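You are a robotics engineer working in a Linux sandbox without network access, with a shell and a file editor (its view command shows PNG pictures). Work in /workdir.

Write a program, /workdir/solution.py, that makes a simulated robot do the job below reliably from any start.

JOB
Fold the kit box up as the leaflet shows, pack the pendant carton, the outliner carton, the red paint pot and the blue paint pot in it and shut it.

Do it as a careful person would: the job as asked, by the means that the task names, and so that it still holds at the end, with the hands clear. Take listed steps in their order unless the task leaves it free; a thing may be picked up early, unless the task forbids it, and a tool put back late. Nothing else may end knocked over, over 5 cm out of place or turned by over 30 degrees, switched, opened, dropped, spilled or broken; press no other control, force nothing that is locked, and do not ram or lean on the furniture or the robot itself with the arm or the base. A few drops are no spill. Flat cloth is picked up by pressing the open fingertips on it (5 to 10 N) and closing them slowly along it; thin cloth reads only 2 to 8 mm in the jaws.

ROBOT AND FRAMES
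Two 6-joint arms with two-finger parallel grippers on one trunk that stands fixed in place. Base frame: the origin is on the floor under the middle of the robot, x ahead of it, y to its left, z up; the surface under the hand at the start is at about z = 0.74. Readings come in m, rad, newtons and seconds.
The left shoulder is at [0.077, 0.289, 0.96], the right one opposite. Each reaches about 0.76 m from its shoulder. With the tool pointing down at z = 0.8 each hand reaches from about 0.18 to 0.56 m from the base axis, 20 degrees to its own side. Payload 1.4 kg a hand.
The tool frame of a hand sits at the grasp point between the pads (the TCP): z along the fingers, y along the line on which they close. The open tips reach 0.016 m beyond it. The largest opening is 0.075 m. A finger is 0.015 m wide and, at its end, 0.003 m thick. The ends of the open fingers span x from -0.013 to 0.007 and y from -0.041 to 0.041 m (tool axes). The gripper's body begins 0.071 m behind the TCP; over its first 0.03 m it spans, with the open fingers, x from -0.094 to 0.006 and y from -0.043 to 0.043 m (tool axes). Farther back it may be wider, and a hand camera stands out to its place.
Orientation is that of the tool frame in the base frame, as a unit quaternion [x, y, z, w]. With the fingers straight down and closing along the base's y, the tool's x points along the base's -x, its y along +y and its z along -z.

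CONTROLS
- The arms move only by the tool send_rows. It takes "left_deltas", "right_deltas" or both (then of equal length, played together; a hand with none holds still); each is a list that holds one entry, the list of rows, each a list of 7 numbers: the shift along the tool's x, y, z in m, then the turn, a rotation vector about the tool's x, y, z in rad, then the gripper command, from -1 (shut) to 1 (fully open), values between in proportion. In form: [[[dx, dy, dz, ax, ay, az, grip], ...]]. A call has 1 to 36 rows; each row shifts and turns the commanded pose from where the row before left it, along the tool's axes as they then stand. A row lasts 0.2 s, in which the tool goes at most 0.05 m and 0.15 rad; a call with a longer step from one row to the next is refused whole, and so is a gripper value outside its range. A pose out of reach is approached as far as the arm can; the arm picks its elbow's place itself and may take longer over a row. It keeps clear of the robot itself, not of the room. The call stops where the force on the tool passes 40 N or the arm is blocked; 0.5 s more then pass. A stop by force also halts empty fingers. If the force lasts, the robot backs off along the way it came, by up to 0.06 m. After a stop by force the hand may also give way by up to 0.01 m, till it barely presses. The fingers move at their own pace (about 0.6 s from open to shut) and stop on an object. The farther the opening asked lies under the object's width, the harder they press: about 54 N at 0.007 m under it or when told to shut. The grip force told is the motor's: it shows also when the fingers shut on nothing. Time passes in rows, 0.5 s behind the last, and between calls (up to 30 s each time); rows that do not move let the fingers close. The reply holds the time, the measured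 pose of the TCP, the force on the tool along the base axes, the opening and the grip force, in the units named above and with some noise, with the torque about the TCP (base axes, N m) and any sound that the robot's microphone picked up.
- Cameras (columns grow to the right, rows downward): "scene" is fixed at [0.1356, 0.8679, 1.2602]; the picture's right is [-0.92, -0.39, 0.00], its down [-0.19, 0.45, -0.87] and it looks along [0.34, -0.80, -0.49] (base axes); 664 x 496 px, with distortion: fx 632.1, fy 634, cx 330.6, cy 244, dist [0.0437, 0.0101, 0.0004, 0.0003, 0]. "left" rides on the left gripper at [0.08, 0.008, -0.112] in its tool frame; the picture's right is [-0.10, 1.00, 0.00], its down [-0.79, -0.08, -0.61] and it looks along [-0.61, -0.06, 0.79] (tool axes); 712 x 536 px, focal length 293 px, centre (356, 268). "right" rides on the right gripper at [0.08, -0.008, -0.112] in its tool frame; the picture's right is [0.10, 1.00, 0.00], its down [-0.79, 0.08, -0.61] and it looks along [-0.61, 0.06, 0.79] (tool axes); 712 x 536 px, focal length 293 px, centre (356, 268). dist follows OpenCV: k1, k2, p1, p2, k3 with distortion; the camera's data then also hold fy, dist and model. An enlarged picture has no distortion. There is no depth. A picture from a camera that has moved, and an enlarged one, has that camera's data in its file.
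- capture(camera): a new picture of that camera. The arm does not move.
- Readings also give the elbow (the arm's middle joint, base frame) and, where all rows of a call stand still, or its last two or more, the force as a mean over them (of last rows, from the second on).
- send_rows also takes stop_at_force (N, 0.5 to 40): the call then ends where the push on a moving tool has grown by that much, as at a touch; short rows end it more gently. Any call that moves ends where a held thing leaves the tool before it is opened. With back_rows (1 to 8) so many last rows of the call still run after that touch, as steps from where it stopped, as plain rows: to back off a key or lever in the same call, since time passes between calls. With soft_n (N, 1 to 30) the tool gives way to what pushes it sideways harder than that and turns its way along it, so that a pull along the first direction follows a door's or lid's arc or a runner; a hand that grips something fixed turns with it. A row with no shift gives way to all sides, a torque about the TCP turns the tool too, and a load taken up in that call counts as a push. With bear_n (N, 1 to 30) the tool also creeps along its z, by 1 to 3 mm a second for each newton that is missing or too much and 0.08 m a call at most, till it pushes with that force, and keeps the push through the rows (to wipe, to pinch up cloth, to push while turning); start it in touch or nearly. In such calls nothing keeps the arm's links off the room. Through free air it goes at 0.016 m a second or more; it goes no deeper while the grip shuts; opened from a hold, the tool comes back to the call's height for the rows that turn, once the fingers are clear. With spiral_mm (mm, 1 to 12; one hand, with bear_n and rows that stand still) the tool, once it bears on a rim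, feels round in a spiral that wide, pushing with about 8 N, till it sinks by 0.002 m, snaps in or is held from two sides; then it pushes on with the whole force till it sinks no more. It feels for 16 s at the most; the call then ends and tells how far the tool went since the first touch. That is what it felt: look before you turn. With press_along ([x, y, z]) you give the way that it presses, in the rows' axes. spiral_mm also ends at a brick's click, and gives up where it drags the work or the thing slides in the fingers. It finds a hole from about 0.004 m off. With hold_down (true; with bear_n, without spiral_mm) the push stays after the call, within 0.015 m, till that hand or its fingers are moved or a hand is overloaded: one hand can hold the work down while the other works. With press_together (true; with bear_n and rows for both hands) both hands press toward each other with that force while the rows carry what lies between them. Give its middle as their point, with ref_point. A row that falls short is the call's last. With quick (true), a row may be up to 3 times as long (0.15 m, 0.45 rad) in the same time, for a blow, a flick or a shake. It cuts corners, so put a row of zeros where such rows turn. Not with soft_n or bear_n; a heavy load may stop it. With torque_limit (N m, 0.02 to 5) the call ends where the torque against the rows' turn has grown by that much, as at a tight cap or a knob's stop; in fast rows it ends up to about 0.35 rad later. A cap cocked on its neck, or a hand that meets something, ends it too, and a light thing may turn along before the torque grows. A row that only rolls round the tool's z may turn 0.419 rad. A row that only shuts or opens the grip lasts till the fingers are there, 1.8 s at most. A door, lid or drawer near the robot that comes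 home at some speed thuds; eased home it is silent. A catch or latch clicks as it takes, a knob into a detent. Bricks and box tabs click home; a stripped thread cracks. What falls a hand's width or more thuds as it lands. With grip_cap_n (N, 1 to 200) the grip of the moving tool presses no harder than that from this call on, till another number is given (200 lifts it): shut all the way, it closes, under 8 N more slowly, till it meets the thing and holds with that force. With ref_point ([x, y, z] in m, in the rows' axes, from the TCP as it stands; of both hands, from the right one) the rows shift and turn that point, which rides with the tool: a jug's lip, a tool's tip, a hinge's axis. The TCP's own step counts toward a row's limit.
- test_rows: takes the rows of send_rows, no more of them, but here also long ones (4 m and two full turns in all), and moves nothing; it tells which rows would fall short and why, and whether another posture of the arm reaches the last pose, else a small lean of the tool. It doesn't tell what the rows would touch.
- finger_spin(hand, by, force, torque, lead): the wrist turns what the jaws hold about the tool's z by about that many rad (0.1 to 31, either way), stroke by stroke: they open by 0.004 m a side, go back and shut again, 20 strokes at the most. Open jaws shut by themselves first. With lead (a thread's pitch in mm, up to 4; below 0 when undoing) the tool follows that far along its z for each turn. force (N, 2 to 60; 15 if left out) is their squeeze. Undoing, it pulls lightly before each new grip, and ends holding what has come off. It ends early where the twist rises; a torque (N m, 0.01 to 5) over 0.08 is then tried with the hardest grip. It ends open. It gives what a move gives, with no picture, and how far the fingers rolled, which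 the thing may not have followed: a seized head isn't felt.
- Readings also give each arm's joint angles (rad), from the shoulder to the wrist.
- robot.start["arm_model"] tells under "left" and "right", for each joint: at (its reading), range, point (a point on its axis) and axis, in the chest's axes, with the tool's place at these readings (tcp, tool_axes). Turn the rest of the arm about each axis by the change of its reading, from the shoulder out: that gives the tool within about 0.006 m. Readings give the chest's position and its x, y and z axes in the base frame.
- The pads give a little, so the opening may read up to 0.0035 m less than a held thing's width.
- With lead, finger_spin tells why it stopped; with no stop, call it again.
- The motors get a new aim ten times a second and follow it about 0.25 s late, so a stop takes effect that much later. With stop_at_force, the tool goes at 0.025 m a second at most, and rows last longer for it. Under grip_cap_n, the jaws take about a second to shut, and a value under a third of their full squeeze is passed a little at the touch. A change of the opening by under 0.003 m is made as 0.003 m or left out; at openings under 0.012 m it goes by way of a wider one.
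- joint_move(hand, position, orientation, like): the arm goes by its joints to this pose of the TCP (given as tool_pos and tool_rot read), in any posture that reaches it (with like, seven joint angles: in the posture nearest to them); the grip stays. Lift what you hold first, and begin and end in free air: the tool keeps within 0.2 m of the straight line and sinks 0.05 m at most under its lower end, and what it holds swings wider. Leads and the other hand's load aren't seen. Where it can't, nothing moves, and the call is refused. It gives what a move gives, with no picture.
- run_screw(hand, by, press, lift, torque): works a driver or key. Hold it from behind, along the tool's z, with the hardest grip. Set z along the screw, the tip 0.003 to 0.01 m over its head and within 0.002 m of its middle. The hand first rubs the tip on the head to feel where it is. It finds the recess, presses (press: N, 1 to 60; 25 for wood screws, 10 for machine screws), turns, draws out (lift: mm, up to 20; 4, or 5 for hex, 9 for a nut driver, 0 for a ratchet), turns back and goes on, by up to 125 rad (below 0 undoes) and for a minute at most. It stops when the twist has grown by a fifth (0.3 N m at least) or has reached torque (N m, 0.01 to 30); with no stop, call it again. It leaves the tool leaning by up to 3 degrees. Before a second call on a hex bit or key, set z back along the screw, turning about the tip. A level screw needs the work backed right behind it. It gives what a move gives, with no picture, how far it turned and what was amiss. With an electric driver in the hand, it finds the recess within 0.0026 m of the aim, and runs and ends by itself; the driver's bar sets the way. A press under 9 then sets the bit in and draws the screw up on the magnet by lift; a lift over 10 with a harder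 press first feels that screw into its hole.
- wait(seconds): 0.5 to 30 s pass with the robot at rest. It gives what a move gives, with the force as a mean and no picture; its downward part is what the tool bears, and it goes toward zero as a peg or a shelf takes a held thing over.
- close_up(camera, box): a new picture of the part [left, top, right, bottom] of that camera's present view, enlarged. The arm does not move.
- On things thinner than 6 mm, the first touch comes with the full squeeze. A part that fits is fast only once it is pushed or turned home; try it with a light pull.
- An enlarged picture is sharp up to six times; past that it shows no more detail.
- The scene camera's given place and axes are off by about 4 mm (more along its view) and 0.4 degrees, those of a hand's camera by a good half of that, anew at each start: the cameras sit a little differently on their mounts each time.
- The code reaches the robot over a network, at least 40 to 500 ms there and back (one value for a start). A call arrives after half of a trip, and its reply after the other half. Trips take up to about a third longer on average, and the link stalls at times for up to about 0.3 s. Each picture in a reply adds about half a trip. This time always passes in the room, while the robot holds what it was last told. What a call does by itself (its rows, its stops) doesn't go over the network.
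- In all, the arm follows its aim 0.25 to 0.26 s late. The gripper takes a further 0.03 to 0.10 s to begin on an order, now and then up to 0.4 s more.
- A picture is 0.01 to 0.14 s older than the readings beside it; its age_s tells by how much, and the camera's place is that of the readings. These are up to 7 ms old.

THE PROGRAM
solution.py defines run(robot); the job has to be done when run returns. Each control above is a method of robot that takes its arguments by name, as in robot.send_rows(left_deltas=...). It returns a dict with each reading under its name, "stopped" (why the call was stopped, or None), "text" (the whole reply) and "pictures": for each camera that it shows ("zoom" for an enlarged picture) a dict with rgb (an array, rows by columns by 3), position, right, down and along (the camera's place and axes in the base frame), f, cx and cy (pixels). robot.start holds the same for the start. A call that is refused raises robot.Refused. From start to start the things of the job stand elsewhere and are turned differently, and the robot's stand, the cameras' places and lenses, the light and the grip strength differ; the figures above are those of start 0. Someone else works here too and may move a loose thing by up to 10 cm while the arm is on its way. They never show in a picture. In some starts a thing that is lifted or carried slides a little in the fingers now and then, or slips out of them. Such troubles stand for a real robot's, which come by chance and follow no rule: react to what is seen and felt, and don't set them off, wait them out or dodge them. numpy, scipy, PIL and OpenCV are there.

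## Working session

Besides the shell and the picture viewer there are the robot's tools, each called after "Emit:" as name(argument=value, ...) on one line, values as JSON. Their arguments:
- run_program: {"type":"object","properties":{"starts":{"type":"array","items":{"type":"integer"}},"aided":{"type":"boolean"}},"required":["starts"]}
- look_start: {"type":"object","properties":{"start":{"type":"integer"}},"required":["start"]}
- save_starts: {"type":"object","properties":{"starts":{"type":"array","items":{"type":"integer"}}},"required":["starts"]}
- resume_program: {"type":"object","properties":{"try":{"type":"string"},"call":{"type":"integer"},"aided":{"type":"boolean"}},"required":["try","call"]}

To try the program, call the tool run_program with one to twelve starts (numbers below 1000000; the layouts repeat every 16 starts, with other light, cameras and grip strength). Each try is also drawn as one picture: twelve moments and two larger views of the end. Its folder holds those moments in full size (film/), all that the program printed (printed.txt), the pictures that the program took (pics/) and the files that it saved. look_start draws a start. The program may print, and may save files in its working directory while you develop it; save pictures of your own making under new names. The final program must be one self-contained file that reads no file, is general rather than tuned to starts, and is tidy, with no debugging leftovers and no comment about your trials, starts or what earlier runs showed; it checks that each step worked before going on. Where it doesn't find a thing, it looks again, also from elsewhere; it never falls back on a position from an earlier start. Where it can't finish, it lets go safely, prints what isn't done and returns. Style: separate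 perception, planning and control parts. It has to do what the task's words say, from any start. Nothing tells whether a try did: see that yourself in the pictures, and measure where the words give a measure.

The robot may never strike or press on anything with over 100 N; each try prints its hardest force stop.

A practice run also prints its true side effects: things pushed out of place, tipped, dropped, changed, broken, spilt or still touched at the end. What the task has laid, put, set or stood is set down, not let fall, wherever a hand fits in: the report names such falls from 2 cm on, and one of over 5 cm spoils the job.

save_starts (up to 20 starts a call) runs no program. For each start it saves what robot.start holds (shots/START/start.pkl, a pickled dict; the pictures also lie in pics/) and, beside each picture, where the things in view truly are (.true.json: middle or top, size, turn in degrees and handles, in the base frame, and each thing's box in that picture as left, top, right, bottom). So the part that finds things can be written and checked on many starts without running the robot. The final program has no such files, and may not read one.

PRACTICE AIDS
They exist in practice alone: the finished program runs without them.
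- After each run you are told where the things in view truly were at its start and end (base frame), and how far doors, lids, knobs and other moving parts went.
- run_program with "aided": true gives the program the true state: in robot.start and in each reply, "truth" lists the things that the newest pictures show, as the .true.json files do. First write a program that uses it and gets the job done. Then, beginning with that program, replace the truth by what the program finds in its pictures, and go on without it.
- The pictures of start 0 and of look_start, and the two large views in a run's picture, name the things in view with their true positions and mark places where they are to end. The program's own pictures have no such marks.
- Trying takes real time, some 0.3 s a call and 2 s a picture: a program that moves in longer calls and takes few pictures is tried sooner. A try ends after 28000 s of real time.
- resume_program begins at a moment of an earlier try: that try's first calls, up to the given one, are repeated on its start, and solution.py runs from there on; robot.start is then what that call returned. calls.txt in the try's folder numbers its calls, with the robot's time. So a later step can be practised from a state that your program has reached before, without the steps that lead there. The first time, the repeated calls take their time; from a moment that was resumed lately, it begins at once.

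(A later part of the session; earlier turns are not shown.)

```bash
cd /workdir; sed -n 1,400p src/d_planning.py
```

```text
# ======================================================================================
# Planning
# ======================================================================================

@dataclass
class Goal:
    """Where a point of the tool is to go. What is None stays as it is."""
    p: np.ndarray = None
    R: np.ndarray = None
    tip: np.ndarray = None
    grip: float = None
    force: np.ndarray = field(default_factory=lambda: np.zeros(3))
    speed: float = 25.0  # mm a row
    dwell: float = 0.0  # seconds; a crease that is held for a while springs back less


@dataclass
class Room:
    """What is known of the things around the robot."""
    box: Box = None
    items: dict = field(default_factory=dict)
    table: Table = None
    leaflet: Leaflet = None
    floor: float = TABLE

    def scenery_distance(self, points):
        nearest = np.full(points.shape[:-1], 999.0)
        if self.table is not None:
            nearest = self.table.wall_distance(points)
        return nearest if self.leaflet is None else np.minimum(nearest, self.leaflet.distance(points) - 8)

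    def clearance(self, middles, radii, ignore=(), others=None, working=True):
        """Least gap between spheres and the room. While working, the fingers' ends may touch table and box."""
        gap = middles[..., 2] - self.floor
        if self.box is not None:
            gap = np.minimum(gap, self.box.distance(middles, ignore))
        if working:
            gap[..., :FINGER_ENDS] = 999.0
        gap = np.minimum(gap, np.maximum(middles[..., 0] - BEAM_FRONT, middles[..., 2] - BEAM_TOP) + 10)
        gap = np.minimum(gap, self.scenery_distance(middles))
        for name, item in self.items.items():
            if name not in ignore:
                gap = np.minimum(gap, item.distance(middles))
        if others is not None:
            gap = np.minimum(gap, sphere_distance(middles, others))
        return (gap - radii).min(-1)

    def footing(self, box):
        """How far the box is from standing badly: too near the wall or the leaflet, or too far over the edge."""
        base = np.array([box.at(x, y, 0) for x, y in PANELS["base"].outline])
        return min(self.scenery_distance(box.cloud()).min() - 20, self.table.support(base).min() + 15)

    def supported(self, places):
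        """Those places (x, y) of the box that can be pressed on."""
        points = np.array([self.box.at(x, y, CARD) for x, y in places])
        return points[self.table.support(points) > 8]


def sphere_distance(points, spheres):
    flat = points.reshape(-1, 3).astype(np.float32) - 500
    middles = spheres[:, :3].astype(np.float32) - 500
    nearest = np.empty(len(flat))
    for i in range(0, len(flat), 4000):
        part = flat[i:i + 4000]
        squared = (part ** 2).sum(1)[:, None] + (middles ** 2).sum(1) - 2 * part @ middles.T
        nearest[i:i + 4000] = (np.sqrt(np.maximum(squared, 0)) - spheres[:, 3]).min(1)
    return nearest.reshape(points.shape[:-1])


def ease(arm, room, p, R, tip, opening, force=None, room_for=12.0, **around):
    """How freely an arm takes poses: 1 with room to spare, below 0 where it cannot."""
    q = arm.true_joints(p - apply(R, tip), R)
    margin = arm.margin(q)
    reached = margin > 0
    score = np.minimum(margin / 0.2, 1.0)
    if reached.any():
        middles, radii = arm.spheres(q[reached], opening)
        gap = room.clearance(middles, radii, **around)
        if force is not None:
            pressing = q[reached] + arm.torques(q[reached], force, np.broadcast_to(tip, q.shape[:-1] + (3,))[reached]) / STIFFNESS
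            middles = arm.spheres(pressing, opening)[0]
            beam = np.maximum(middles[..., 0] - BEAM_FRONT, middles[..., 2] - BEAM_TOP) - radii
            gap = np.minimum(gap, np.minimum(beam.min(-1) + 10, arm.margin(pressing) * 100))
            bent = pressing - q[reached]  # the robot stops when a joint is too far behind
            gap = np.minimum(gap, (0.42 - np.hypot(bent[:, 1:4].sum(1), bent[:, 4])) * 120)
        score[reached] = np.minimum(score[reached], gap / room_for)
    return score


def plan_route(arm, room, start, end, opening, margin=30.0, **around):
    """Joint angles through which the arm gets from start to end in free air."""
    def gaps(a, b, count):
        q = a[..., None, :] + (b - a)[..., None, :] * np.linspace(0, 1, count)[:, None]
        return room.clearance(*arm.spheres(q, opening), working=False, **around)

    ends = gaps(start, end, 2)
    wanted = np.minimum(margin, np.minimum(ends[0] - 2 + np.arange(24) * 4.0, ends[1] - 2 + np.arange(24)[::-1] * 4.0))
    if (gaps(start, end, 24) >= wanted).all():
        return [end]
    random = np.random.default_rng(0)
    vias = start + (end - start) * random.uniform(0, 1, (150, 1))
    vias += random.normal(0, 1, (150, 6)) * vec(0.3, 0.3, 0.3, 0.3, 0.3, 0.4) * random.uniform(0.3, 1.5, (150, 1))
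    vias = vias[arm.margin(vias) > 0.1]
    along = np.concatenate([gaps(start + 0 * vias, vias, 12), gaps(vias, end + 0 * vias, 12)], 1)
    length = np.linalg.norm(vias - start, axis=1) + np.linalg.norm(vias - end, axis=1)
    shortfall = np.maximum(wanted - along, 0).max(1)
    return [vias[np.argmin(shortfall + 3 * length)], end]


def plan_view(arms, room, tracker, target, wanted, opening, others, avoided=()):
    """The hand and the joint angles from which a picture of the target tells most about the wanted parts
    of the tracker's state. Cameras are kept away from the avoided places."""
    turns, options = downward_turns(30, (-24, 0, 24))[0], []
    for hand, arm in arms.items():
        eyes = target - 280 * turns @ arm.lens_turn @ unit(vec(0, -0.4, 1))
        p = eyes - turns @ arm.lens
        free = free_pixels(Camera(arm.lens, arm.lens_turn, arm.focal, arm.centre), hand_hulls(opening))
        easy = ease(arm, room, p, turns, 0 * X, opening, working=False, others=others[hand], room_for=30.0)
        for eye, q in zip(eyes[easy > 0.7], arm.true_joints(p, turns)[easy > 0.7]):
            cost = 20 * sum(np.linalg.norm(eye - place) < 100 for place in avoided)
            options.append((cost + tracker.foresee(hand, q, free, wanted), hand, q))
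    if not options:
        raise Trouble("no hand can get a view of the box")
    return min(options, key=lambda option: option[0])[1:]


# --- Folding a panel that lies on the table, with one hand -----------------------------

@dataclass
class Lever:
    """One finger stands on the parent panel; the other takes the panel's edge, and the hand rolls."""
    hand: str
    foot: np.ndarray  # where that finger stands
    axis: np.ndarray
    out: np.ndarray
    side: int  # the finger that stands
    lean: float  # along the crease
    press: float  # holds the blank on the table
    most: float = 0.0  # largest roll
    score: float = -np.inf

    def turn(self, roll):
        y = -self.side * self.out
        upright = np.stack([np.cross(y, -Z), y, -Z], 1)
        return turn(self.axis, roll) @ turn(self.out, self.lean) @ upright

    def tip(self, opening):
        return fingertip(self.side, opening, -6.0 * np.sign(round(self.turn(0)[2, 0], 2)))


ROLLS = {42: 0.0, 36: 0.1, 30: 0.3, 25: 0.6}  # and their costs


def plan_lever(arms, room, name, places, inset, press, others):
    """The best way to lever a panel up; places are offsets along its crease."""
    pivot, axis, out, _ = room.box.crease(name)
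    axis, out = unit(axis * (1, 1, 0)), unit(out * (1, 1, 0))
    along = room.box.R[:, :2] @ np.abs(PANELS[name].axis)
    feet = [pivot + CARD / 2 * Z + place * along - inset * out for place in places]
    span = MAX_OPENING if room.box.angles[name] < 15 else 0  # a flat panel is taken from the table
    feet = [foot for foot in feet if room.table.support(np.array([foot, foot + span * out])).min() > 12]
    best = Lever("", None, axis, out, 0, 0, press)
    for hand, arm in arms.items() if feet else ():
        levers = [Lever(hand, foot, axis, out, side, lean, press)
                  for foot, side, lean in itertools.product(feet, (1, -1), (-30, -20, -10, 0, 10, 20, 30))]

        def score(roll, opening, height=0.0):
            return ease(arm, room, np.array([lever.foot + height * Z for lever in levers]),
                        np.array([lever.turn(roll) for lever in levers]),
                        np.array([lever.tip(opening) for lever in levers]), opening,
                        None if height else -press * Z, ignore=family(name), others=others[hand])

        flat = np.minimum(score(-4, MAX_OPENING), score(-4, MAX_OPENING, 45))
        for roll, cost in ROLLS.items():
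            total = np.minimum(flat, np.minimum(score(roll, 62), score(roll, 20)))
            total = np.where(total > 0.3, total + 0.3 - cost - 0.004 * np.abs([lever.lean for lever in levers]), total - 9)
            if total.max() > best.score:
                best = replace(levers[total.argmax()], most=roll, score=total.max())
    return best


# --- Folding with two hands: one holds the blank down, the other pushes ------------------

HOLD = 26.0
STANDOFF = 45.0


@dataclass
class Push:
    hand: str
    path: list  # goals; their forces are the expected ones
    holder: Goal
    score: float


def rate_paths(arm, room, paths, **around):
    """For paths of equal length, the ease of the hardest pose of each."""
    score = np.ones(len(paths))
    for goals in zip(*paths):
        alive = np.flatnonzero(score > 0)
        if len(alive):
            p, R, tip = (np.array([getattr(goals[i], key) for i in alive]) for key in ("p", "R", "tip"))
            score[alive] = np.minimum(score[alive], ease(arm, room, p, R, tip, goals[0].grip, **around))
    return score


def swept_spheres(arm, path):
    return np.concatenate([np.column_stack(arm.spheres(arm.true_joints(goal.p - goal.R @ goal.tip, goal.R), goal.grip))
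                           for goal in path])


def downward_turns(yaw_step=30, leans=(-35, -18, 0, 18, 35)):
    """Orientations of a tool that points down, and how far each leans."""
    grid = [(yaw, x, y) for yaw in range(-150, 151, yaw_step) for x in leans for y in leans if np.hypot(x, y) < 40]
    return np.array([tool_turn(*each) for each in grid]), np.array([np.hypot(x, y) for _, x, y in grid])


def lowest_tip(R):
    """The corner of the shut fingers that meets a level surface."""
    return TIP - 6.0 * np.clip(R[..., 2, :1] / 0.05, -1, 1) * X


def plan_hold(arm, room, places, turns_and_leans=None, force=HOLD):
    """The ways in which a hand can press on one of the places. Gives a function that chooses among them."""
    turns, leans = turns_and_leans or downward_turns()
    feet, R = np.repeat(places, len(turns), 0), np.tile(turns, (len(places), 1, 1))
    costs = 0.004 * np.tile(leans, len(places)) + 0.02 * np.repeat(np.arange(len(places)), len(turns))
    scores = np.minimum(ease(arm, room, feet, R, lowest_tip(R), 0, -force * Z),
                        ease(arm, room, feet + STANDOFF * Z, R, lowest_tip(R), 0))
    order = np.argsort(costs - scores)[:min(250, (scores > 0.2).sum())]
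    q = arm.true_joints(feet - apply(R, lowest_tip(R)), R)[order]
    commanded = q + arm.torques(q, -force * Z, TIP) / STIFFNESS  # the robot keeps these poses apart, too
    middles, radii = arm.spheres(np.stack([q, commanded], 1), 0)

    def best(other_spheres, limit):
        if not len(order):
            return Goal(), -np.inf
        gap = ((sphere_distance(middles, other_spheres) - radii).min(-1) + (0, 14)).min(-1)
        total = np.minimum(np.minimum(scores[order], limit), (gap - 5) / 25) - costs[order]
        i = order[total.argmax()]
        return Goal(feet[i], R[i], lowest_tip(R[i])), total.max()

    return best


def plan_push(arms, room, paths, costs, places, ignore):
    """Chooses the pushing hand, one of the paths, and where and how the other hand holds."""
    best = Push("", [], Goal(), -np.inf)
    for hand, other in (HANDS, HANDS[::-1]):
        pushing = rate_paths(arms[hand], room, paths, ignore=ignore)
        if pushing.max() < 0.2:
            continue
        hold = plan_hold(arms[other], room, places)
        for i in np.argsort(costs - pushing)[:8]:
            if pushing[i] > 0:
                holder, score = hold(swept_spheres(arms[hand], paths[i]), pushing[i])
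                if score - costs[i] > best.score:
                    best = Push(hand, paths[i], holder, score - costs[i])
    return best


def overhang(turns, direction, height):
    """How far the shut fingers, at a height over their tips, are ahead of them in a level direction."""
    def ahead(up):
        half, back = np.interp(up, (0, 25, 48, 72), (3, 6, 14, 23)), -7 - up * 0.93
        return (way @ np.array([(x, y, TIP[2] - up) for x in (6, back) for y in (half, -half)]).T).max(1)

    way = transposed(turns) @ direction
    return ahead(height) - ahead(0)


@dataclass
class Stroke:
    """A goal for the shut fingertips, with what their shafts should keep to."""
    goal: Goal
    facing: np.ndarray = None  # level direction in which the card stands
    edge: float = 0.0  # height of the card's edge over the tips
    allowed: float = 0.0  # overhang that does no harm
    weight: float = 0.01  # cost of each mm more


def cheapest_chain(costs, steps):
    """One column of costs for each row, such that the costs and the steps between them are least."""
    total, links = costs[0], []
    for row in costs[1:]:
        options = total[:, None] + steps
        links.append(options.argmin(0))
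        total = options.min(0) + row
    chain = [total.argmin()]
    for link in links[::-1]:
        chain.append(link[chain[-1]])
    return chain[::-1]


def plan_strokes(arms, room, strokes, places, ignore):
    """Chooses the pushing hand, its orientation at each stroke, and where and how the other hand holds."""
    turns, leans = downward_turns(15, (-30, -20, -10, 0, 10, 20, 30))
    quaternions = Rotation.from_matrix(turns).as_quat()
    apart = np.degrees(2 * np.arccos(np.clip(np.abs(quaternions @ quaternions.T), 0, 1)))
    yaw = np.repeat(np.arange(-150, 151, 15), len(turns) // 21)
    steps = np.where((apart < 35) & (np.abs(yaw - yaw[:, None]) < 50), 0.004 * apart + 0.03 * (apart > 1), np.inf)
    points, costs = [], []
    for stroke in strokes:
        over = 0 * leans if stroke.facing is None else overhang(turns, stroke.facing, stroke.edge)
        points.append(stroke.goal.p - np.maximum(over, 0)[:, None] * (0 * X if stroke.facing is None else stroke.facing))
        costs.append(0.002 * leans + stroke.weight * np.maximum(over - stroke.allowed, 0) * (stroke.facing is not None))
    points, costs, rows = np.array(points), np.array(costs), np.arange(len(strokes))
    best = Push("", [], Goal(), -np.inf)
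    for hand, other in (HANDS, HANDS[::-1]):
        free = np.array([ease(arms[hand], room, p, turns, TIP, 0, ignore=ignore) for p in points])
        if free.max(1).min() < 0.2:
            continue
        hold, eased = plan_hold(arms[other], room, places), free
        for _ in range(2):
            chain = cheapest_chain(costs + 1.5 * (1 - eased) ** 2 + 9 * (eased < 0.15), steps)
            path = [replace(stroke.goal, p=p[j], R=turns[j], tip=TIP, grip=0.0)
                    for stroke, p, j in zip(strokes, points, chain)]
            if free[rows, chain].min() < 0:
                break
            holder, score = hold(swept_spheres(arms[hand], path), free[rows, chain].min())
            score -= costs[rows, chain].max()
            if score > best.score:
                best = Push(hand, path, holder, score)
            if holder.p is None or score > 0.55:
                break
            grown = swept_spheres(arms[other], [replace(holder, grip=0.0)]) + (0, 0, 0, 15)
            eased = np.array([ease(arms[hand], room, p, turns, TIP, 0, ignore=ignore, others=grown) for p in points])
    return best


def plan_ear(arms, room, name):
    """A fingertip sweeps the ear round its crease, far past square. It pushes low, or it would fold the side
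    instead. The side gives way a little all the same; after a front ear, the finger rights it."""
    box, side, end = room.box, 1 if name[-1] == "+" else -1, 1 if name.startswith("back") else -1
    edge, first = 76.5 + 53 * cosd(box.angles["side" + name[-1]]), box.angles[name]

    def stroke(x, y, z, angle=None, push=0.0, allowed=0.0, weight=0.01, dwell=0.0):
        facing = None if angle is None else box.R @ vec(-side * cosd(angle), -end * sind(angle), 0)
        goal = Goal(box.at(side * x, end * y, z), dwell=dwell, force=push * facing if push else 0 * X)
        return Stroke(goal, facing, max(53 - z, 0), allowed, weight)

    def sweep(angle, push=1.0, dwell=0.0, off=5.0, z=None):
        early = angle < 60
        return stroke(80 - 39 * sind(angle) + off * cosd(angle), 78 + 36 * cosd(angle) + off * sind(angle),
                      z or min(10 + angle / 8, 20), angle, push, -3 if early else 8, 0.04 if early else 0.015, dwell)

    if first < 25:
        way = [stroke(edge + 20, 118, 85), stroke(edge + 20, 118, 10, 0), stroke(84, 118, 10, 0, 0.7, -3, 0.04)]
    else:
        way = [sweep(first, 0, off=28, z=85), sweep(first, 0, off=28)]
    way += [sweep(angle) for angle in (25, 50, 75, 100, 120, 135) if angle > first]
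    way += [sweep(157, dwell=14), sweep(120, 0), sweep(85, 0), stroke(34, 96, 45), stroke(34, 96, 100)]
    if end < 0:
        way += [stroke(116, 60, 100), stroke(112, 60, 42, 0, 0, 8), stroke(95, 60, 42, 0, 0, 8),
                stroke(80, 60, 42, 0, 1.2, 8), stroke(102, 60, 46, 0, 0, 8), stroke(102, 60, 100)]
    places = [(x, end * y) for y in (-40, -70, -108) for x in (0, -side * 35, side * 35)]
    return plan_strokes(arms, room, way, room.supported(places), [name])


def ways_across(box, way, x=0.0, asides=(-35, -28, -20, -10, 0, 10, 20)):
    """The paths that follow a way in the box's middle plane with the jaws closing along it, and their costs.
    A row of the way holds y, z, the lean toward +y, the opening, the finger that is meant (+1, -1, 0 for
    their middle), the force along y and z, and the dwell."""
    variants, away = list(itertools.product((1, -1), asides)), np.sign(box.R[0, 0])
    paths = [[Goal(box.at(away * x, y, z), box.R @ turn(X, -lean) @ tool_turn(90 - 90 * side, away * aside),
                   fingertip(side * finger, opening), opening, box.R @ vec(0, along, upward), dwell=dwell)
              for y, z, lean, opening, finger, along, upward, dwell in way] for side, aside in variants]
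    return paths, np.array([0.006 * (abs(aside) - np.abs(asides).min()) for _, aside in variants])


def plan_across(arms, room, way, places, ignore, *placing):
    return plan_push(arms, room, *ways_across(room.box, way, *placing), room.supported(places), ignore)


def plan_alone(arm, room, way, x=0.0, **around):
    """A way across for one given hand."""
    paths, costs = ways_across(room.box, way, x)
    scores = rate_paths(arm, room, paths, **around) - costs
    return Push(arm.name, paths[scores.argmax()], None, scores.max())


def on_inner_wall(wall, slope, reach, above=0.0):
    """y and z of a point of the inner wall, with the front wall and the inner wall at these slopes."""
    return (-81.5 - 59.8 * cosd(wall) - reach * cosd(slope) - above * sind(slope),
            CARD / 2 + 59.8 * sind(wall) + reach * sind(slope) - above * cosd(slope))


FRONT_PARTS = family("front") + ["front ear+", "front ear-"]


def plan_raise(arms, room):
    """The jaws take the inner wall and lift the front wall by it."""
    first = room.box.angles["top"] + room.box.angles["inner"]

    def row(wall, slope, reach, opening, force=0.0, dwell=0.0):
        return (*on_inner_wall(wall, slope, reach), slope - 90, opening, 0, force * sind(wall), force * cosd(wall), dwell)

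    edge, height = on_inner_wall(0, min(first, 60), 50)
    low = max(height - 24, 6)
    way = [(edge - 22, z, -30, 62, -1, 0, 0, 0) for z in (70, low)] + [(edge + 2, low, -30, 48, -1, 0, 0, 0)]
```

```bash
cd /workdir; sed -n 401,700p src/d_planning.py
```

```text
    way += [row(0, 60, 22, 24, 0.1), row(0, 60, 22, 0, 0.1), row(2, 90, 22, 0, 0.1, 7)]
    way += [row(wall, 90 + wall * 0.25, 22, 0, 3) for wall in (15, 30, 45, 60)]
    way += [row(72, 108, 22, 0, 2.5, 7), row(44, 95, 22, 0), row(44, 95, 22, 44), row(44, 95, 80, 44)]
    return plan_across(arms, room, way, [(x, y) for y in (25, 42, 55) for x in (0, -30, 30)], FRONT_PARTS)


def plan_roll(arms, room):
    """One finger pushes the front wall upright and rolls the inner wall over; then the jaws pinch both."""
    wall, knee = room.box.angles["front"], room.box.angles["top"] + room.box.angles["inner"]

    def row(wall, knee, opening, force, above=3.0):
        slope = wall + knee
        return (*on_inner_wall(wall, slope, 36, above), np.interp(slope, (190, 250), (-20, -2)), opening, 1,
                force * np.interp(slope, (100, 180, 240), (1, 0, -0.3)), force * np.interp(slope, (100, 160), (0, -1)), 0)

    y, z, *rest = start = row(wall, knee, 55, 0, 18)
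    way = [(y, z + 45, *rest), start, row(wall + 12, knee + 2, 55, 1), row(70, knee + 2, 55, 1.5),
           row(85, knee + 2, 55, 2), row(91, knee + 8, 55, 2.5), row(91, 75, 55, 2.5), row(91, 92, 55, 3.5),
           row(91, 112, 52, 4), row(90, 135, 46, 4), row(88, 155, 38, 4)]
    way += [(-78, 15, -2, 24, 0, 0, 0, 0), (-78, 15, -2, 0, 0, 0, 0, 0)]
    return plan_across(arms, room, way, [(x, y) for y in (65, 108, 160) for x in (0, -35, 35)], FRONT_PARTS, -46, (-22,))


ROLLED = {"front": 90, "top": 65, "inner": 115, "side+": 89, "side-": 89, "front ear+": 90, "front ear-": 90}
LATCHED = ROLLED | {"top": 80, "inner": 100}


@dataclass
class Latching:
    """One hand rolls the inner wall over and pinches it; the other presses on the wall's top till the tabs click."""
    roll: Push
    press: Goal
    score: float


def plan_latch(arms, room):
    roll = plan_roll(arms, room)
    if roll.score < 0:
        return Latching(roll, Goal(), roll.score)
    box = room.box.folded(ROLLED)
    ridge = box.at(np.sign(box.R[0, 0]) * 56, -74.5, 59.5)
    choose = plan_hold(arms[HANDS[roll.hand == "left"]], replace(room, box=box), ridge[None],
                       downward_turns(10, (-10, -5, 0, 5, 10)), 32)
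    press, score = choose(swept_spheres(arms[roll.hand], roll.path[-1:]), roll.score)
    return Latching(roll, replace(press, tip=TIP), score)


LID_PARTS = family("back")


def on_lid(wall, lid, reach, depth=0.0):
    """y and z of a point that rides with the lid: reach from its crease, depth toward its inner side."""
    slope = wall + lid
    return (81.5 + 53 * cosd(wall) + reach * cosd(slope) - depth * sind(slope),
            CARD / 2 + 53 * sind(wall) + reach * sind(slope) + depth * cosd(slope))


def plan_lift_lid(arms, room):
    """The jaws take the flap and lift the lid and the back wall by it."""
    flap = room.box.angles["flap"]

    def row(wall, lid, reach, opening, force=0.0, dwell=0.0):
        lean = np.clip(90 - wall - lid - flap, -20, 32)
        bent = 90 - lean - wall - lid if force else flap
        return (*on_lid(wall, lid, 155 + reach * cosd(bent), reach * sind(bent)), lean, opening, 0,
                -force * sind(wall), force * cosd(wall), dwell)

    way = [row(0, 0, 90, 44), row(0, 0, 23, 44), row(0, 0, 23, 0), row(0, 3, 23, 0, 0.5)]
    way += [row(wall, 7, 23, 0, 1) for wall in (12, 26, 40, 54)] + [row(68, 7, 23, 0, 1, 10)]
    way += [row(54, 4, 23, 0, 0.3), row(40, 0, 23, 0), row(40, 0, 23, 44), row(40, 0, 65, 44)]
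    return plan_across(arms, room, way, [(x, y) for y in (-10, 10, -30) for x in (0, -25, 25)], LID_PARTS)


AJAR = 64.0  # the lid's angle at which the wings are in the tray and the flap is still over it


@dataclass
class Shutting:
    """The rear hand pushes the lid over while the fore hand stops the box. Then the rear hand stops the box
    with one finger and lowers the lid with the other, while the fore hand tucks the flap in."""
    stop: Push
    over: Push
    tuck: Push
    lower: Push
    press: Push

    @property
    def score(self):
        return min(part.score for part in (self.stop, self.over, self.tuck, self.lower, self.press))


def plan_shut(arms, room):
    box = room.box
    rear, fore = (arms[name] for name in (HANDS if box.R[1, 1] > 0 else HANDS[::-1]))
    wall, lid, flap = (box.angles[name] for name in ("back", "lid", "flap"))

    def push(wall, lid, reach, force, off=0.0, stopping=0.0):
        slope = wall + lid
        depth, lean = np.interp(slope, (110, 155), (-4.5, -2)), np.interp(slope, (50, 100, 155, 180), (38, 32, 35, 22))
        return (*on_lid(wall, lid, reach, depth - off), lean, np.interp(slope, (40, 70), (45, 67)), -1,
                -force * sind(slope) - stopping, force * cosd(slope), 0)

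    y, z, _, *rest = start = push(wall, lid, 132, 0, 28)
    way = [(y + 28, z + 25, 30, *rest), start, push(wall + 6, lid + 3, 132, 1)]
    way += [push(angle, max(lid, 6), reach, 1) for angle, reach in ((60, 128), (73, 105), (86, 78)) if angle > wall + 10]
    way += [push(91, angle, 58, 3) for angle in (15, 28, 40, 49, 57, AJAR) if angle > lid]
    lowering = [push(90, angle, 58, 3.5, 0, stopping) for angle, stopping in zip((AJAR, 67, 71, 75, 79, 85), (2, 3, 3, 3, 3, 2))]
    whole = plan_alone(rear, room, way + lowering, 20, ignore=LID_PARTS + ["back ear+", "back ear-"])

    def tuck(lid, flap, force, off=0.0):
        reach = 153.5 + 29 * cosd(flap) + (3 + off) * sind(flap)
        slope = 90 + lid + flap
        return (*on_lid(90, lid, reach, 29 * sind(flap) - (3 + off) * cosd(flap)), -35, 0, 0,
                -force * sind(slope), force * cosd(slope), 0)

    ajar = replace(room, box=box.folded({"back": 90, "lid": AJAR}))
    touched = LID_PARTS + FRONT_PARTS
    tucking = [(-135, 60, -35, 0, 0, 0, 0, 0), (-135, 115, -35, 0, 0, 0, 0, 0), tuck(AJAR, flap, 0, 14), tuck(AJAR, flap + 5, 0.5),
               tuck(AJAR, 97, 1.5), tuck(AJAR, 116, 3)]
    tucking += [tuck(angle, 182 - angle, 3) for angle in (67, 71, 74, 77)] + [(-100, 95, -35, 0, 0, 0, 0, 0)]
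    stop = [(y, z, -35, 0, 0, 0, 0, 0) for y, z in ((-120, 75), (-100, 40), (-86, 40))]
    press = [(-60, 105, -15, 0, 0, 0, 0, 0), (-55, 66, -15, 0, 0, 0, -2, 0), (-55, 55, -15, 0, 0, 0, -7, 18), (-60, 110, -15, 0, 0, 0, 0, 0)]
    front = plan_alone(fore, ajar, stop + tucking + press, ignore=touched)
    split = len(stop), len(stop) + len(tucking)
    return Shutting(replace(front, path=front.path[:split[0]]), replace(whole, path=whole.path[:len(way)]),
                    replace(front, path=front.path[split[0]:split[1]]), replace(whole, path=whole.path[len(way):]),
                    replace(front, path=front.path[split[1]:]))


# --- Moving the box ----------------------------------------------------------------------

def stations(room, x, y, yaw):
    """Places for the box around a preferred one, the nearest first. They are mirrored if its lid is on the right."""
    offsets = block_points((0, -15, 15, -30, 30, 45, 60), (0, -25, 25, -50, 50, 80), (0, -12, 12, -24, 24, 36, 48))
    for dx, dy, turned in offsets[np.argsort(np.linalg.norm(offsets / (15, 25, 12), axis=1), kind="stable")]:
        place = (x + dx, y + dy, yaw + turned) if abs(room.box.yaw) < 115 else (x + dx, -y - dy, 180 - yaw - turned)
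        if room.footing(room.box.moved(*place)) >= 0:
            yield room.box.moved(*place)


def plan_slide(arms, room, target):
    """The best way to pinch a raised side and slide the box straight to the target."""
    box, plans = room.box, [Push("", [], None, -np.inf)]
    for name, sign in (("side+", 1), ("side-", -1)):
        slope, paths, costs = np.clip(box.angles[name], 62, 90), [], []
        if box.angles[name] < 50:
            continue
        for place, flip, aside in itertools.product((0, 45, -45), (90, -90), (-25, -12, 0, 12, 25)):
            R = turn(Y, sign * (90 - slope)) @ turn(X, aside) @ tool_turn(flip)

            def goal(share, reach, opening):
                at = box.toward(target, share)
                return Goal(at.at(sign * (76.5 + reach * cosd(slope)), place, 2.5 + reach * sind(slope)), at.R @ R, TIP,
                            opening, speed=12)

            paths.append([goal(0, 90, 44), goal(0, 30, 44), goal(0, 30, 0), goal(0, 30, 0)]
                         + [goal(share, 30, 0) for share in np.linspace(0, 1, 7)[1:]] + [goal(1, 30, 44), goal(1, 90, 44)])
            costs.append(0.004 * abs(aside))
        for hand, arm in arms.items():
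            scores = np.minimum(rate_paths(arm, room, [path[:3] for path in paths], ignore=[name]),
                                rate_paths(arm, replace(room, box=None, items={}), paths)) - costs
            plans.append(Push(hand, paths[scores.argmax()], None, scores.max()))
    return max(plans, key=lambda plan: plan.score)


def swept(box, target):
    return [box.toward(target, share) for share in np.linspace(0, 1, int(box.apart(target) / 15) + 2)]


def plan_stage(arms, room, target):
    """The place nearest to the target that the box can be slid to in one go, and how."""
    box = room.box
    stages = [box.toward(target, *shares) for shares in itertools.product((1, 0.6, 0.3, 0), repeat=2) if any(shares)]
    for stage in sorted(stages, key=target.apart):
        if min(map(room.footing, swept(box, stage))) >= min(room.footing(box) - 2, -8) and abs(wrapped(stage.yaw - box.yaw)) < 50:
            plan = plan_slide(arms, room, stage)
            if plan.score > 0.3:
                return stage, plan
    raise Trouble("the box cannot be slid to where the hands can work on it")


# --- Moving the items --------------------------------------------------------------------

PADS = TIP + vec(-4, 0, -10)  # where the fingers take an item
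HOVER = 50.0


@dataclass
class Transfer:
    hand: str = ""
    item: Item = None
    target: Item = None
    grasp: np.ndarray = None  # the tool's orientation in the item's frame
    height: float = 0.0  # of the pads over the item's bottom
    width: float = 0.0
    score: float = -np.inf

    def goal(self, item, above=0.0, play=None):
        return Goal(item.at(0, 0, self.height + above), turn(Z, item.yaw) @ self.grasp, PADS,
                    None if play is None else min(self.width + play, MAX_OPENING), speed=10)


def plan_transfer(arms, room, item, targets, costs):
    """How to take an item to one of the targets, each of which has a cost."""
    yaws = range(0, 360, 30 if not item.label else 90 if item.size[0] == item.size[1] else 180)
    ways = block_points(yaws, (0, 12, 24, 36, -12, -24), (0, 8, -8))
    grasps = turn(Z, ways[:, 0]) @ DOWN @ turn(X, ways[:, 2]) @ turn(Y, -ways[:, 1])
    corners = np.array([fingertip(side, item.size[1], edge) - PADS for side in (1, -1) for edge in (6, -7)])
    heights = 4 - (grasps[:, 2] @ corners.T).min(1)
    awkward = 0.005 * np.abs(ways[:, 1] - 5) + 0.04 * np.abs(ways[:, 2])
    room, best = replace(room, floor=TABLE - 10), Transfer()

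    def rate(arm, place, play, chosen):
        p, R = place.origin + heights[chosen, None] * Z, turn(Z, place.yaw) @ grasps[chosen]
        opening = min(item.size[1] + play, MAX_OPENING)
        return np.minimum(*(ease(arm, room, p + above * Z, R, PADS, opening, working=False, ignore=[item.name], room_for=9.0)
                            for above in (0, HOVER + 25)))

    for hand, arm in arms.items():
        taking = rate(arm, item, 16, slice(None))
        chosen = np.argsort(awkward - taking)[:min(40, (taking > 0.1).sum())]
        for target, cost in zip(targets, costs) if len(chosen) else ():
            if 1 - cost > best.score:
                scores = np.minimum(taking[chosen], rate(arm, target, 8, chosen)) - awkward[chosen] - cost
                if scores.max() > best.score:
                    i = chosen[scores.argmax()]
                    best = Transfer(hand, item, target, grasps[i], heights[i], item.size[1], scores.max())
    return best


def turned_copies(item, origin, yaw):
    """The item at a place, turned in all ways that look alike."""
    step = 30 if not item.label else 90 if item.size[0] == item.size[1] else 180
    return [replace(item, origin=origin, yaw=yaw + each) for each in range(0, 360, step)]


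def level_distance(points, cloud):
    return sphere_distance(points * (1, 1, 0), np.column_stack([cloud[:, :2], np.zeros((len(cloud), 2))]))


def plan_clearing(arms, room, item, boxes):
    """How to set an item aside, clear of the box at all of some places."""
    spots = block_points(np.arange(230, 600, 20), np.arange(-500, 560, 20), (TABLE,))
    gaps = [(room.table.support(spots) - 35) * 2, room.scenery_distance(spots) - 60,
            level_distance(spots, np.vstack([box.cloud()[::3] for box in boxes])) - item.size[0] / 2 - 30]
    gaps += [other.distance(spots) - item.size[0] / 2 - 12 for other in room.items.values() if other.name != item.name]
    gap = np.min(gaps, 0)
    reach = np.linalg.norm(np.abs(spots[:, :2]) - (380, 300), axis=1)
    costs = (np.linalg.norm(spots - item.origin, axis=1) + 2 * reach - 8 * np.minimum(gap, 30) + 240) / 2000
    order = [i for i in np.argsort(costs) if gap[i] > 0]
    for batch in (order[:8], order[8:80:6], order[80::20]):
        options = [(replace(item, origin=spots[i], yaw=item.yaw + turned), costs[i] - costs[order[0]] + abs(turned) / 1000)
                   for i in batch for turned in (0, 45, -45, 90, -90)]
        plan = plan_transfer(arms, room, item, *zip(*options)) if options else Transfer()
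        if plan.score > 0:
            break
    return plan


SLOTS = {"pendant carton": (-30, 36, 0), "outliner carton": (42, 18, 90), "red paint pot": (-42, -30, 0), "blue paint pot": (3, -30, 0)}


def plan_packing(arms, room, item):
    x, y, yaw = SLOTS[item.name]
    targets = turned_copies(item, room.box.at(x, y, CARD), room.box.yaw + yaw)
    return plan_transfer(arms, room, item, targets, [0.0] * len(targets))
```

```bash
cd /workdir; sed -n 1,330p src/e_control.py
```

```text
# ======================================================================================
# Control
# ======================================================================================

class Link:
    """Calls the robot and keeps its latest readings."""

    def __init__(self, robot):
        self.robot, self.readings, self.clicks = robot, dict(robot.start), 0

    def call(self, control, **arguments):
        try:
            reply = getattr(self.robot, control)(**arguments)
        except self.robot.Refused as refusal:
            raise Trouble(f"the robot refused {control}: {refusal}") from refusal
        self.readings.update(reply)
        self.clicks += reply.get("heard", "").count("click")
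        return reply


class Hand:
    """Moves one arm. The joints are soft, so friction and the wanted force are added to the commands."""

    def __init__(self, link, name):
        self.link, self.name, self.arm = link, name, Arm(name, link.robot.start)
        self.aim = self.command = self.arm.start_joints
        self.heading, self.trim, self.force = np.zeros(6), np.zeros(6), np.zeros(3)
        self.tip, self.grip = TIP, self.opening
        self.sag = vec(0, 0.005, 0.005, -0.005, 0, 0)  # refined after each swing through free air

    @property
    def q(self):
        return np.array(self.link.readings[self.name + "_joint angles"])[MOVING_JOINTS]

    @property
    def opening(self):
        return self.link.readings[self.name + "_opening"] * 1e3

    @property
    def squeeze(self):
        return self.link.readings[self.name + "_gripper_force"]

    def where(self, tip=None):
        """Measured place of a point of the tool."""
        q = self.q - GIVE * self.arm.torques(self.q, self.force, self.tip)
        p, R = self.arm.true_pose(q)
        return p + R @ (self.tip if tip is None else tip)

    def aimed(self):
        p, R = self.arm.true_pose(self.aim)
        return p + R @ self.tip, R

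    def lag(self):
        """How far the joints are behind their commands, beyond what friction and weight explain."""
        return self.command - self.q + self.sag - self.arm.dead_band(self.q) * self.heading

    def pushing(self):
        """The force that the tip exerts, from how far the joints lag."""
        torque = STIFFNESS * self.lag()
        levers = np.stack([self.arm.torques(self.q, axis, self.tip) for axis in (X, Y, Z)], 1)
        weight = 1 / (STIFFNESS * DEAD_BAND)
        return np.linalg.lstsq(levers * weight[:, None], torque * weight, rcond=None)[0]

    def correct(self, most):
        """Adds to the next commands what the joints fall short by, up to a pushing force of most."""
        wanted = self.aim + GIVE * self.arm.torques(self.aim, self.force, self.tip)
        self.trim = self.trim + 0.6 * (wanted - self.q)
        self.trim *= most / max(np.linalg.norm(self.pushing()), most)

    def spheres(self):
        return np.column_stack(self.arm.spheres(self.q, self.opening))

    def move(self, *goals, grip_cap=None):
        """Goes straight from goal to goal."""
        (p, R), tip, grip, force, rows = self.aimed(), self.tip, self.grip, self.force, []
        for goal in goals:
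            end_tip = tip if goal.tip is None else goal.tip
            end_R = R if goal.R is None else goal.R
            end_p = p + R @ (end_tip - tip) if goal.p is None else goal.p
            grip = grip if goal.grip is None else goal.grip
            swing = log_rot(R.T @ end_R)
            shift = np.linalg.norm(end_p - end_R @ end_tip - p + R @ tip)
            count = max(shift / goal.speed, np.linalg.norm(swing) / min(0.11, goal.speed / 100),
                        np.linalg.norm(goal.force - force) / 4, 1)
            share = np.linspace(0, 1, int(np.ceil(count - 1e-3)) + 1)[1:, None]
            turns, tips = R @ exp_rot(share * swing), tip + share * (end_tip - tip)
            aims = self.arm.true_joints(p + share * (end_p - p) - apply(turns, tips), turns)
            rows += zip(aims, tips, force + share * (goal.force - force), [grip] * len(aims))
            p, R, tip, force = end_p, end_R, end_tip, goal.force
        self.play(rows, grip_cap)

    def swing(self, route, grip):
        """Goes by the joints through free air."""
        rows, q, self.trim = [], self.aim, np.zeros(6)
        for end in route:
            for share in np.linspace(0, 1, int(np.abs(end - q).max() / 0.08) + 2)[1:]:
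                rows.append((q + share * (end - q), self.tip, np.zeros(3), grip))
            q = end
        self.play(rows)
        self.sag = self.sag - 0.2 * np.clip(self.lag(), -0.015, 0.015)

    def play(self, rows, grip_cap=None):
        """A row holds the joints' aim, the point of the tool that presses, its force, and the opening."""
        states, sources, aim, command, heading = [], [], self.aim, self.command, self.heading
        for number, (next_aim, tip, force, grip) in enumerate(rows + rows[-1:]):
            if self.arm.margin(next_aim) < -0.03:
                raise Trouble(f"the {self.name} hand cannot reach where it has to go")
            heading = np.clip(heading + (next_aim - aim) / 0.002, -1, 1)
            torque = self.arm.torques(next_aim, force, tip)
            target = (next_aim + self.trim - self.sag + self.arm.dead_band(next_aim) * heading
                      + torque * (1 / STIFFNESS + GIVE))
            target = np.clip(target, self.arm.limits[0] + 0.01, self.arm.limits[1] - 0.01)
            p, R = self.arm.pose(np.array([command, target]))
            parts = int(max(np.linalg.norm(p[1] - p[0]) / 46, np.linalg.norm(log_rot(R[0].T @ R[1])) / 0.14)) + 1
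            states += [(command + (target - command) * (k + 1) / parts, next_aim, heading, tip, force, grip)
                       for k in range(parts)]
            sources += [min(number, len(rows) - 1)] * parts
            aim, command = next_aim, target
        for first in range(0, len(states), 36):
            interrupted = self.send(states[first:first + 36], grip_cap)
            if interrupted is not None:
                return self.play(rows[sources[first + interrupted]:], grip_cap)

    def send(self, states, grip_cap):
        """Gives the row at which the call ended because the jaws lost their load, if it did."""
        p, R = self.arm.pose(np.array([self.command] + [state[0] for state in states]))
        grips = np.clip([2 * state[-1] / MAX_OPENING - 1 for state in states], -1, 1)
        back = transposed(R[:-1])
        rows = np.column_stack([apply(back, np.diff(p, axis=0)) / 1e3, log_rot(back @ R[1:]), grips])
        options = {} if grip_cap is None else {"grip_cap_n": grip_cap}
        reply = self.link.call("send_rows", **{self.name + "_deltas": [rows.tolist()]}, **options)
        hitch = reply["stopped"] or next((text for key, text in reply.items() if "out of reach" in key), "")
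        number = re.search(r"row (\d+)", hitch)
        row = min(int(number[1]), len(states)) - 1 if number else len(states) - 1
        self.command, self.aim, self.heading, self.tip, self.force, self.grip = states[row]
        if reply["stopped"]:
            self.command = self.aim = self.q
            self.heading, self.force = np.zeros(6), np.zeros(3)
        if "left the tool" in hitch:
            return row
        if hitch:
            self.trim = np.zeros(6)
            raise Trouble(f"the {self.name} arm did not get through: {hitch}")

    def wait(self, seconds):
        self.link.call("wait", seconds=seconds)

    def settle(self, p):
        """Corrects the aim till the tip is over p."""
        for _ in range(3):
            miss = (p - self.where()) * (1, 1, 0)
            if np.linalg.norm(miss) < 1.5:
                break
            self.move(Goal(self.aimed()[0] + 0.8 * miss))

    def lower_to(self, p, above, beyond):
        """Comes down on p from straight above, and aims somewhat beyond it."""
        self.move(Goal(p + above * Z))
        self.settle(p)
        self.move(Goal(vec(*self.aimed()[0][:2], p[2] - beyond), speed=4))

    def touch_down(self, p, force):
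        """Sets the tip on the surface at p and presses. Returns where it stands."""
        self.lower_to(p, 9, 6)
        foot = self.where()
        self.move(Goal(foot, force=-force * Z))
        return foot

    def lift_off(self):
        """Stops pressing and draws the hand back along its fingers."""
        foot, self.trim = self.where(), np.zeros(6)
        self.move(Goal(foot + 3 * Z), Goal(foot - 85 * self.aimed()[1][:, 2], speed=15))


class Rig:
    """Both hands, and what they know of the room."""

    PARKING = block_points((250, 290), (330, 280), (930, 1000))
    SURVEY = [(vec(330, 110, 1000), -90, -8, 0), (vec(420, 180, 1050), -10, -25, 0),  # of the left hand
              (vec(370, 310, 1050), 40, -18, -18), (vec(320, 290, 1000), 55, -8, 0)]

    def __init__(self, robot):
        self.link, self.room = Link(robot), Room()
        self.hands = {name: Hand(self.link, name) for name in HANDS}
        self.arms = {name: hand.arm for name, hand in self.hands.items()}
        self.tracker = Tracker(self.arms)

    def other(self, hand):
        return self.hands[HANDS[hand.name == "left"]]

    # --- Moving through free air

    def parking(self, hand):
        """Joint angles at which a hand is out of the way."""
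        p = self.PARKING * (1, -hand.arm.mirror[1], 1)
        R = np.array([DOWN] * len(p))
        score = ease(hand.arm, self.room, p, R, TIP, 0, working=False, room_for=25.0)
        return hand.arm.true_joints(p - R @ TIP, R)[np.argmax(score - 0.02 * np.arange(len(p)))]

    def parked_spheres(self):
        """For each hand, where the other one is when it is parked."""
        return {name: np.column_stack(self.other(hand).arm.spheres(self.parking(self.other(hand)), 0))
                for name, hand in self.hands.items()}

    def swing(self, hand, q, grip, margin=30.0):
        if np.abs(q - hand.aim).max() > 0.03 or grip != hand.grip:
            self.tracker.forget_posture(hand.name)
            hand.swing(plan_route(hand.arm, self.room, hand.aim, q, max(grip, hand.opening), margin,
                                  others=self.other(hand).spheres()), grip)

    def park(self, hand):
        self.swing(hand, self.parking(hand), 0)

    def travel(self, hand, goal, margin=30.0):
        hand.tip = goal.tip
        self.swing(hand, hand.arm.true_joints(goal.p - goal.R @ goal.tip, goal.R), goal.grip, margin)

    def make_way(self, hand, spheres):
        """Parks the other hand unless it is well clear of the spheres that a hand will sweep."""
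        other = self.other(hand).spheres()
        if (sphere_distance(other[:, :3], spheres) - other[:, 3]).min() < 60:
            self.park(self.other(hand))

    def withdraw(self):
        """Both hands let go of whatever they touch."""
        for hand in sorted(self.hands.values(), key=lambda hand: np.linalg.norm(hand.force)):
            if self.room.clearance(*hand.arm.spheres(hand.q, hand.opening), working=False) < 15:
                hand.trim = np.zeros(6)
                hand.move(Goal(hand.where(), grip=min(hand.opening + 12, MAX_OPENING) if hand.opening > 2 else 0), Goal())
                hand.lift_off()

    # --- Looking

    def view(self, hand, obstacles=()):
        picture, other = self.link.call("capture", camera=hand.name)["pictures"][hand.name], self.other(hand)
        return View(hand.arm, hand.opening, picture, [*obstacles, *hulls_of_arm(other.arm, other.q, other.opening)])

    def take_in(self, view, loose=(), radius=24):
        share = self.tracker.see(view, loose, radius)
        self.room.box = self.tracker.box()
        return share

    def expect(self, box, shift, swivel):
        self.tracker.expect(box, shift, swivel)
        self.room.box = self.tracker.box()

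    def survey(self):
        """Views that cover the table."""
        views = []
        for hand in self.hands.values():
            side = -hand.arm.mirror[1]
            self.park(self.other(hand))
            for p, yaw, lean_x, lean_y in self.SURVEY:
                self.travel(hand, Goal(p * (1, side, 1), tool_turn(side * yaw, lean_x, side * lean_y), 0 * X, 0.0))
                views.append(self.view(hand))
        return views

    def best_view(self, target, wanted, earlier=(), hands=HANDS, opening=0.0):
        """A new view of the target that tells about the wanted parts of the tracker's state."""
        name, q = plan_view({name: self.arms[name] for name in hands}, self.room, self.tracker, target, wanted, opening,
                            self.parked_spheres(), [view.camera().eye for view in earlier])
        hand = self.hands[name]
        self.make_way(hand, np.vstack([np.column_stack(hand.arm.spheres(each, opening)) for each in np.linspace(hand.aim, q, 4)]))
        self.swing(hand, q, opening)
        return self.view(hand)

    def find_box(self, views):
        box = locate_box(views, self.tracker.box())
        if box is not None:
            self.expect(box, 15, 4)
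        return box is not None and sum((self.take_in(view, radius=45) or 0) >= Tracker.ENOUGH for view in views) >= 2

    def find_item(self, views, name):
        room = self.room
        item = find_item(views, next(item for item in ITEMS if item.name == name),
                         lambda points: (room.table.support(points) > -12) & (room.leaflet.distance(points) > 10))
        if item is not None:
            room.items[name] = item
        return item is not None

    def calibrate(self, hand):
        """Measures an arm's errors against the flat blank."""
        views = []
        for y in (0, 120, -40):
            views.append(self.best_view(self.room.box.at(0, y, 0), Tracker.ERRORS[hand.name][Arm.LASTING], views, [hand.name], MAX_OPENING))
            self.take_in(views[-1], radius=45)
        self.tracker.see_fingertips(views)

    def sight(self, hand, was, point, obstacles=()):
        """Looks at the box from where a hand is about to touch it. Gives how far a point of it has moved."""
        self.expect(self.room.box, 2.0, 0.7)
        share = self.take_in(self.view(hand, obstacles))
        shift = self.room.box.at(*was.local(point)) - point
        if share is not None and share < 0.4 or np.linalg.norm(shift) > 15:
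            raise Trouble("the box is not where it was")
        return shift

    def inspect(self, box, creases=()):
        """Measures the box after it was handled: it should be like this one, but the creases may have any angle."""
        self.expect(box, 10, 4)
        frames, wanted = box.frames(), np.r_[Tracker.PLACE, self.tracker.angles(creases)]
        target = np.mean([frames[name][0] @ FACES[name].mean(0) + frames[name][1] for name in ("base", *creases, *creases)], 0)
        views, confirmed = [], 0
        while confirmed < 2:
            if len(views) == 5:
                raise Trouble("the box does not look as it should")
            if len(views) == 2 and not confirmed and not self.find_box(self.survey()):
                raise Trouble("the box is nowhere to be seen")
            views.append(self.best_view(target, wanted, views))
            share = self.take_in(views[-1], () if confirmed else creases, 16 if confirmed else 45)
            confirmed += (share or 0) >= Tracker.ENOUGH


class Levering:
    """Folds a panel with one hand that stays anchored on the parent panel. In each pass the jaws bite
    the panel's edge and the hand rolls; the crease keeps a part of that, and the next bite is deeper."""

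    LEVEL = -5.5  # roll at which one finger stands on the card and the other bears on the table
    BITE, SQUEEZE, INWARD, SLACK = 10.0, 8.5, 0.13, 9.0
    DWELL, LONG_DWELL = 7.0, 18.0

    def __init__(self, rig, lever):
        self.rig, self.lever, self.hand = rig, lever, rig.hands[lever.hand]
        self.foot = None

    def goal(self, roll, opening, grip=None, pressing=1.0):
        return Goal(self.foot, self.lever.turn(roll), self.lever.tip(opening), opening if grip is None else grip,
                    -pressing * self.lever.press * (Z + self.INWARD * self.lever.out), speed=8)
```

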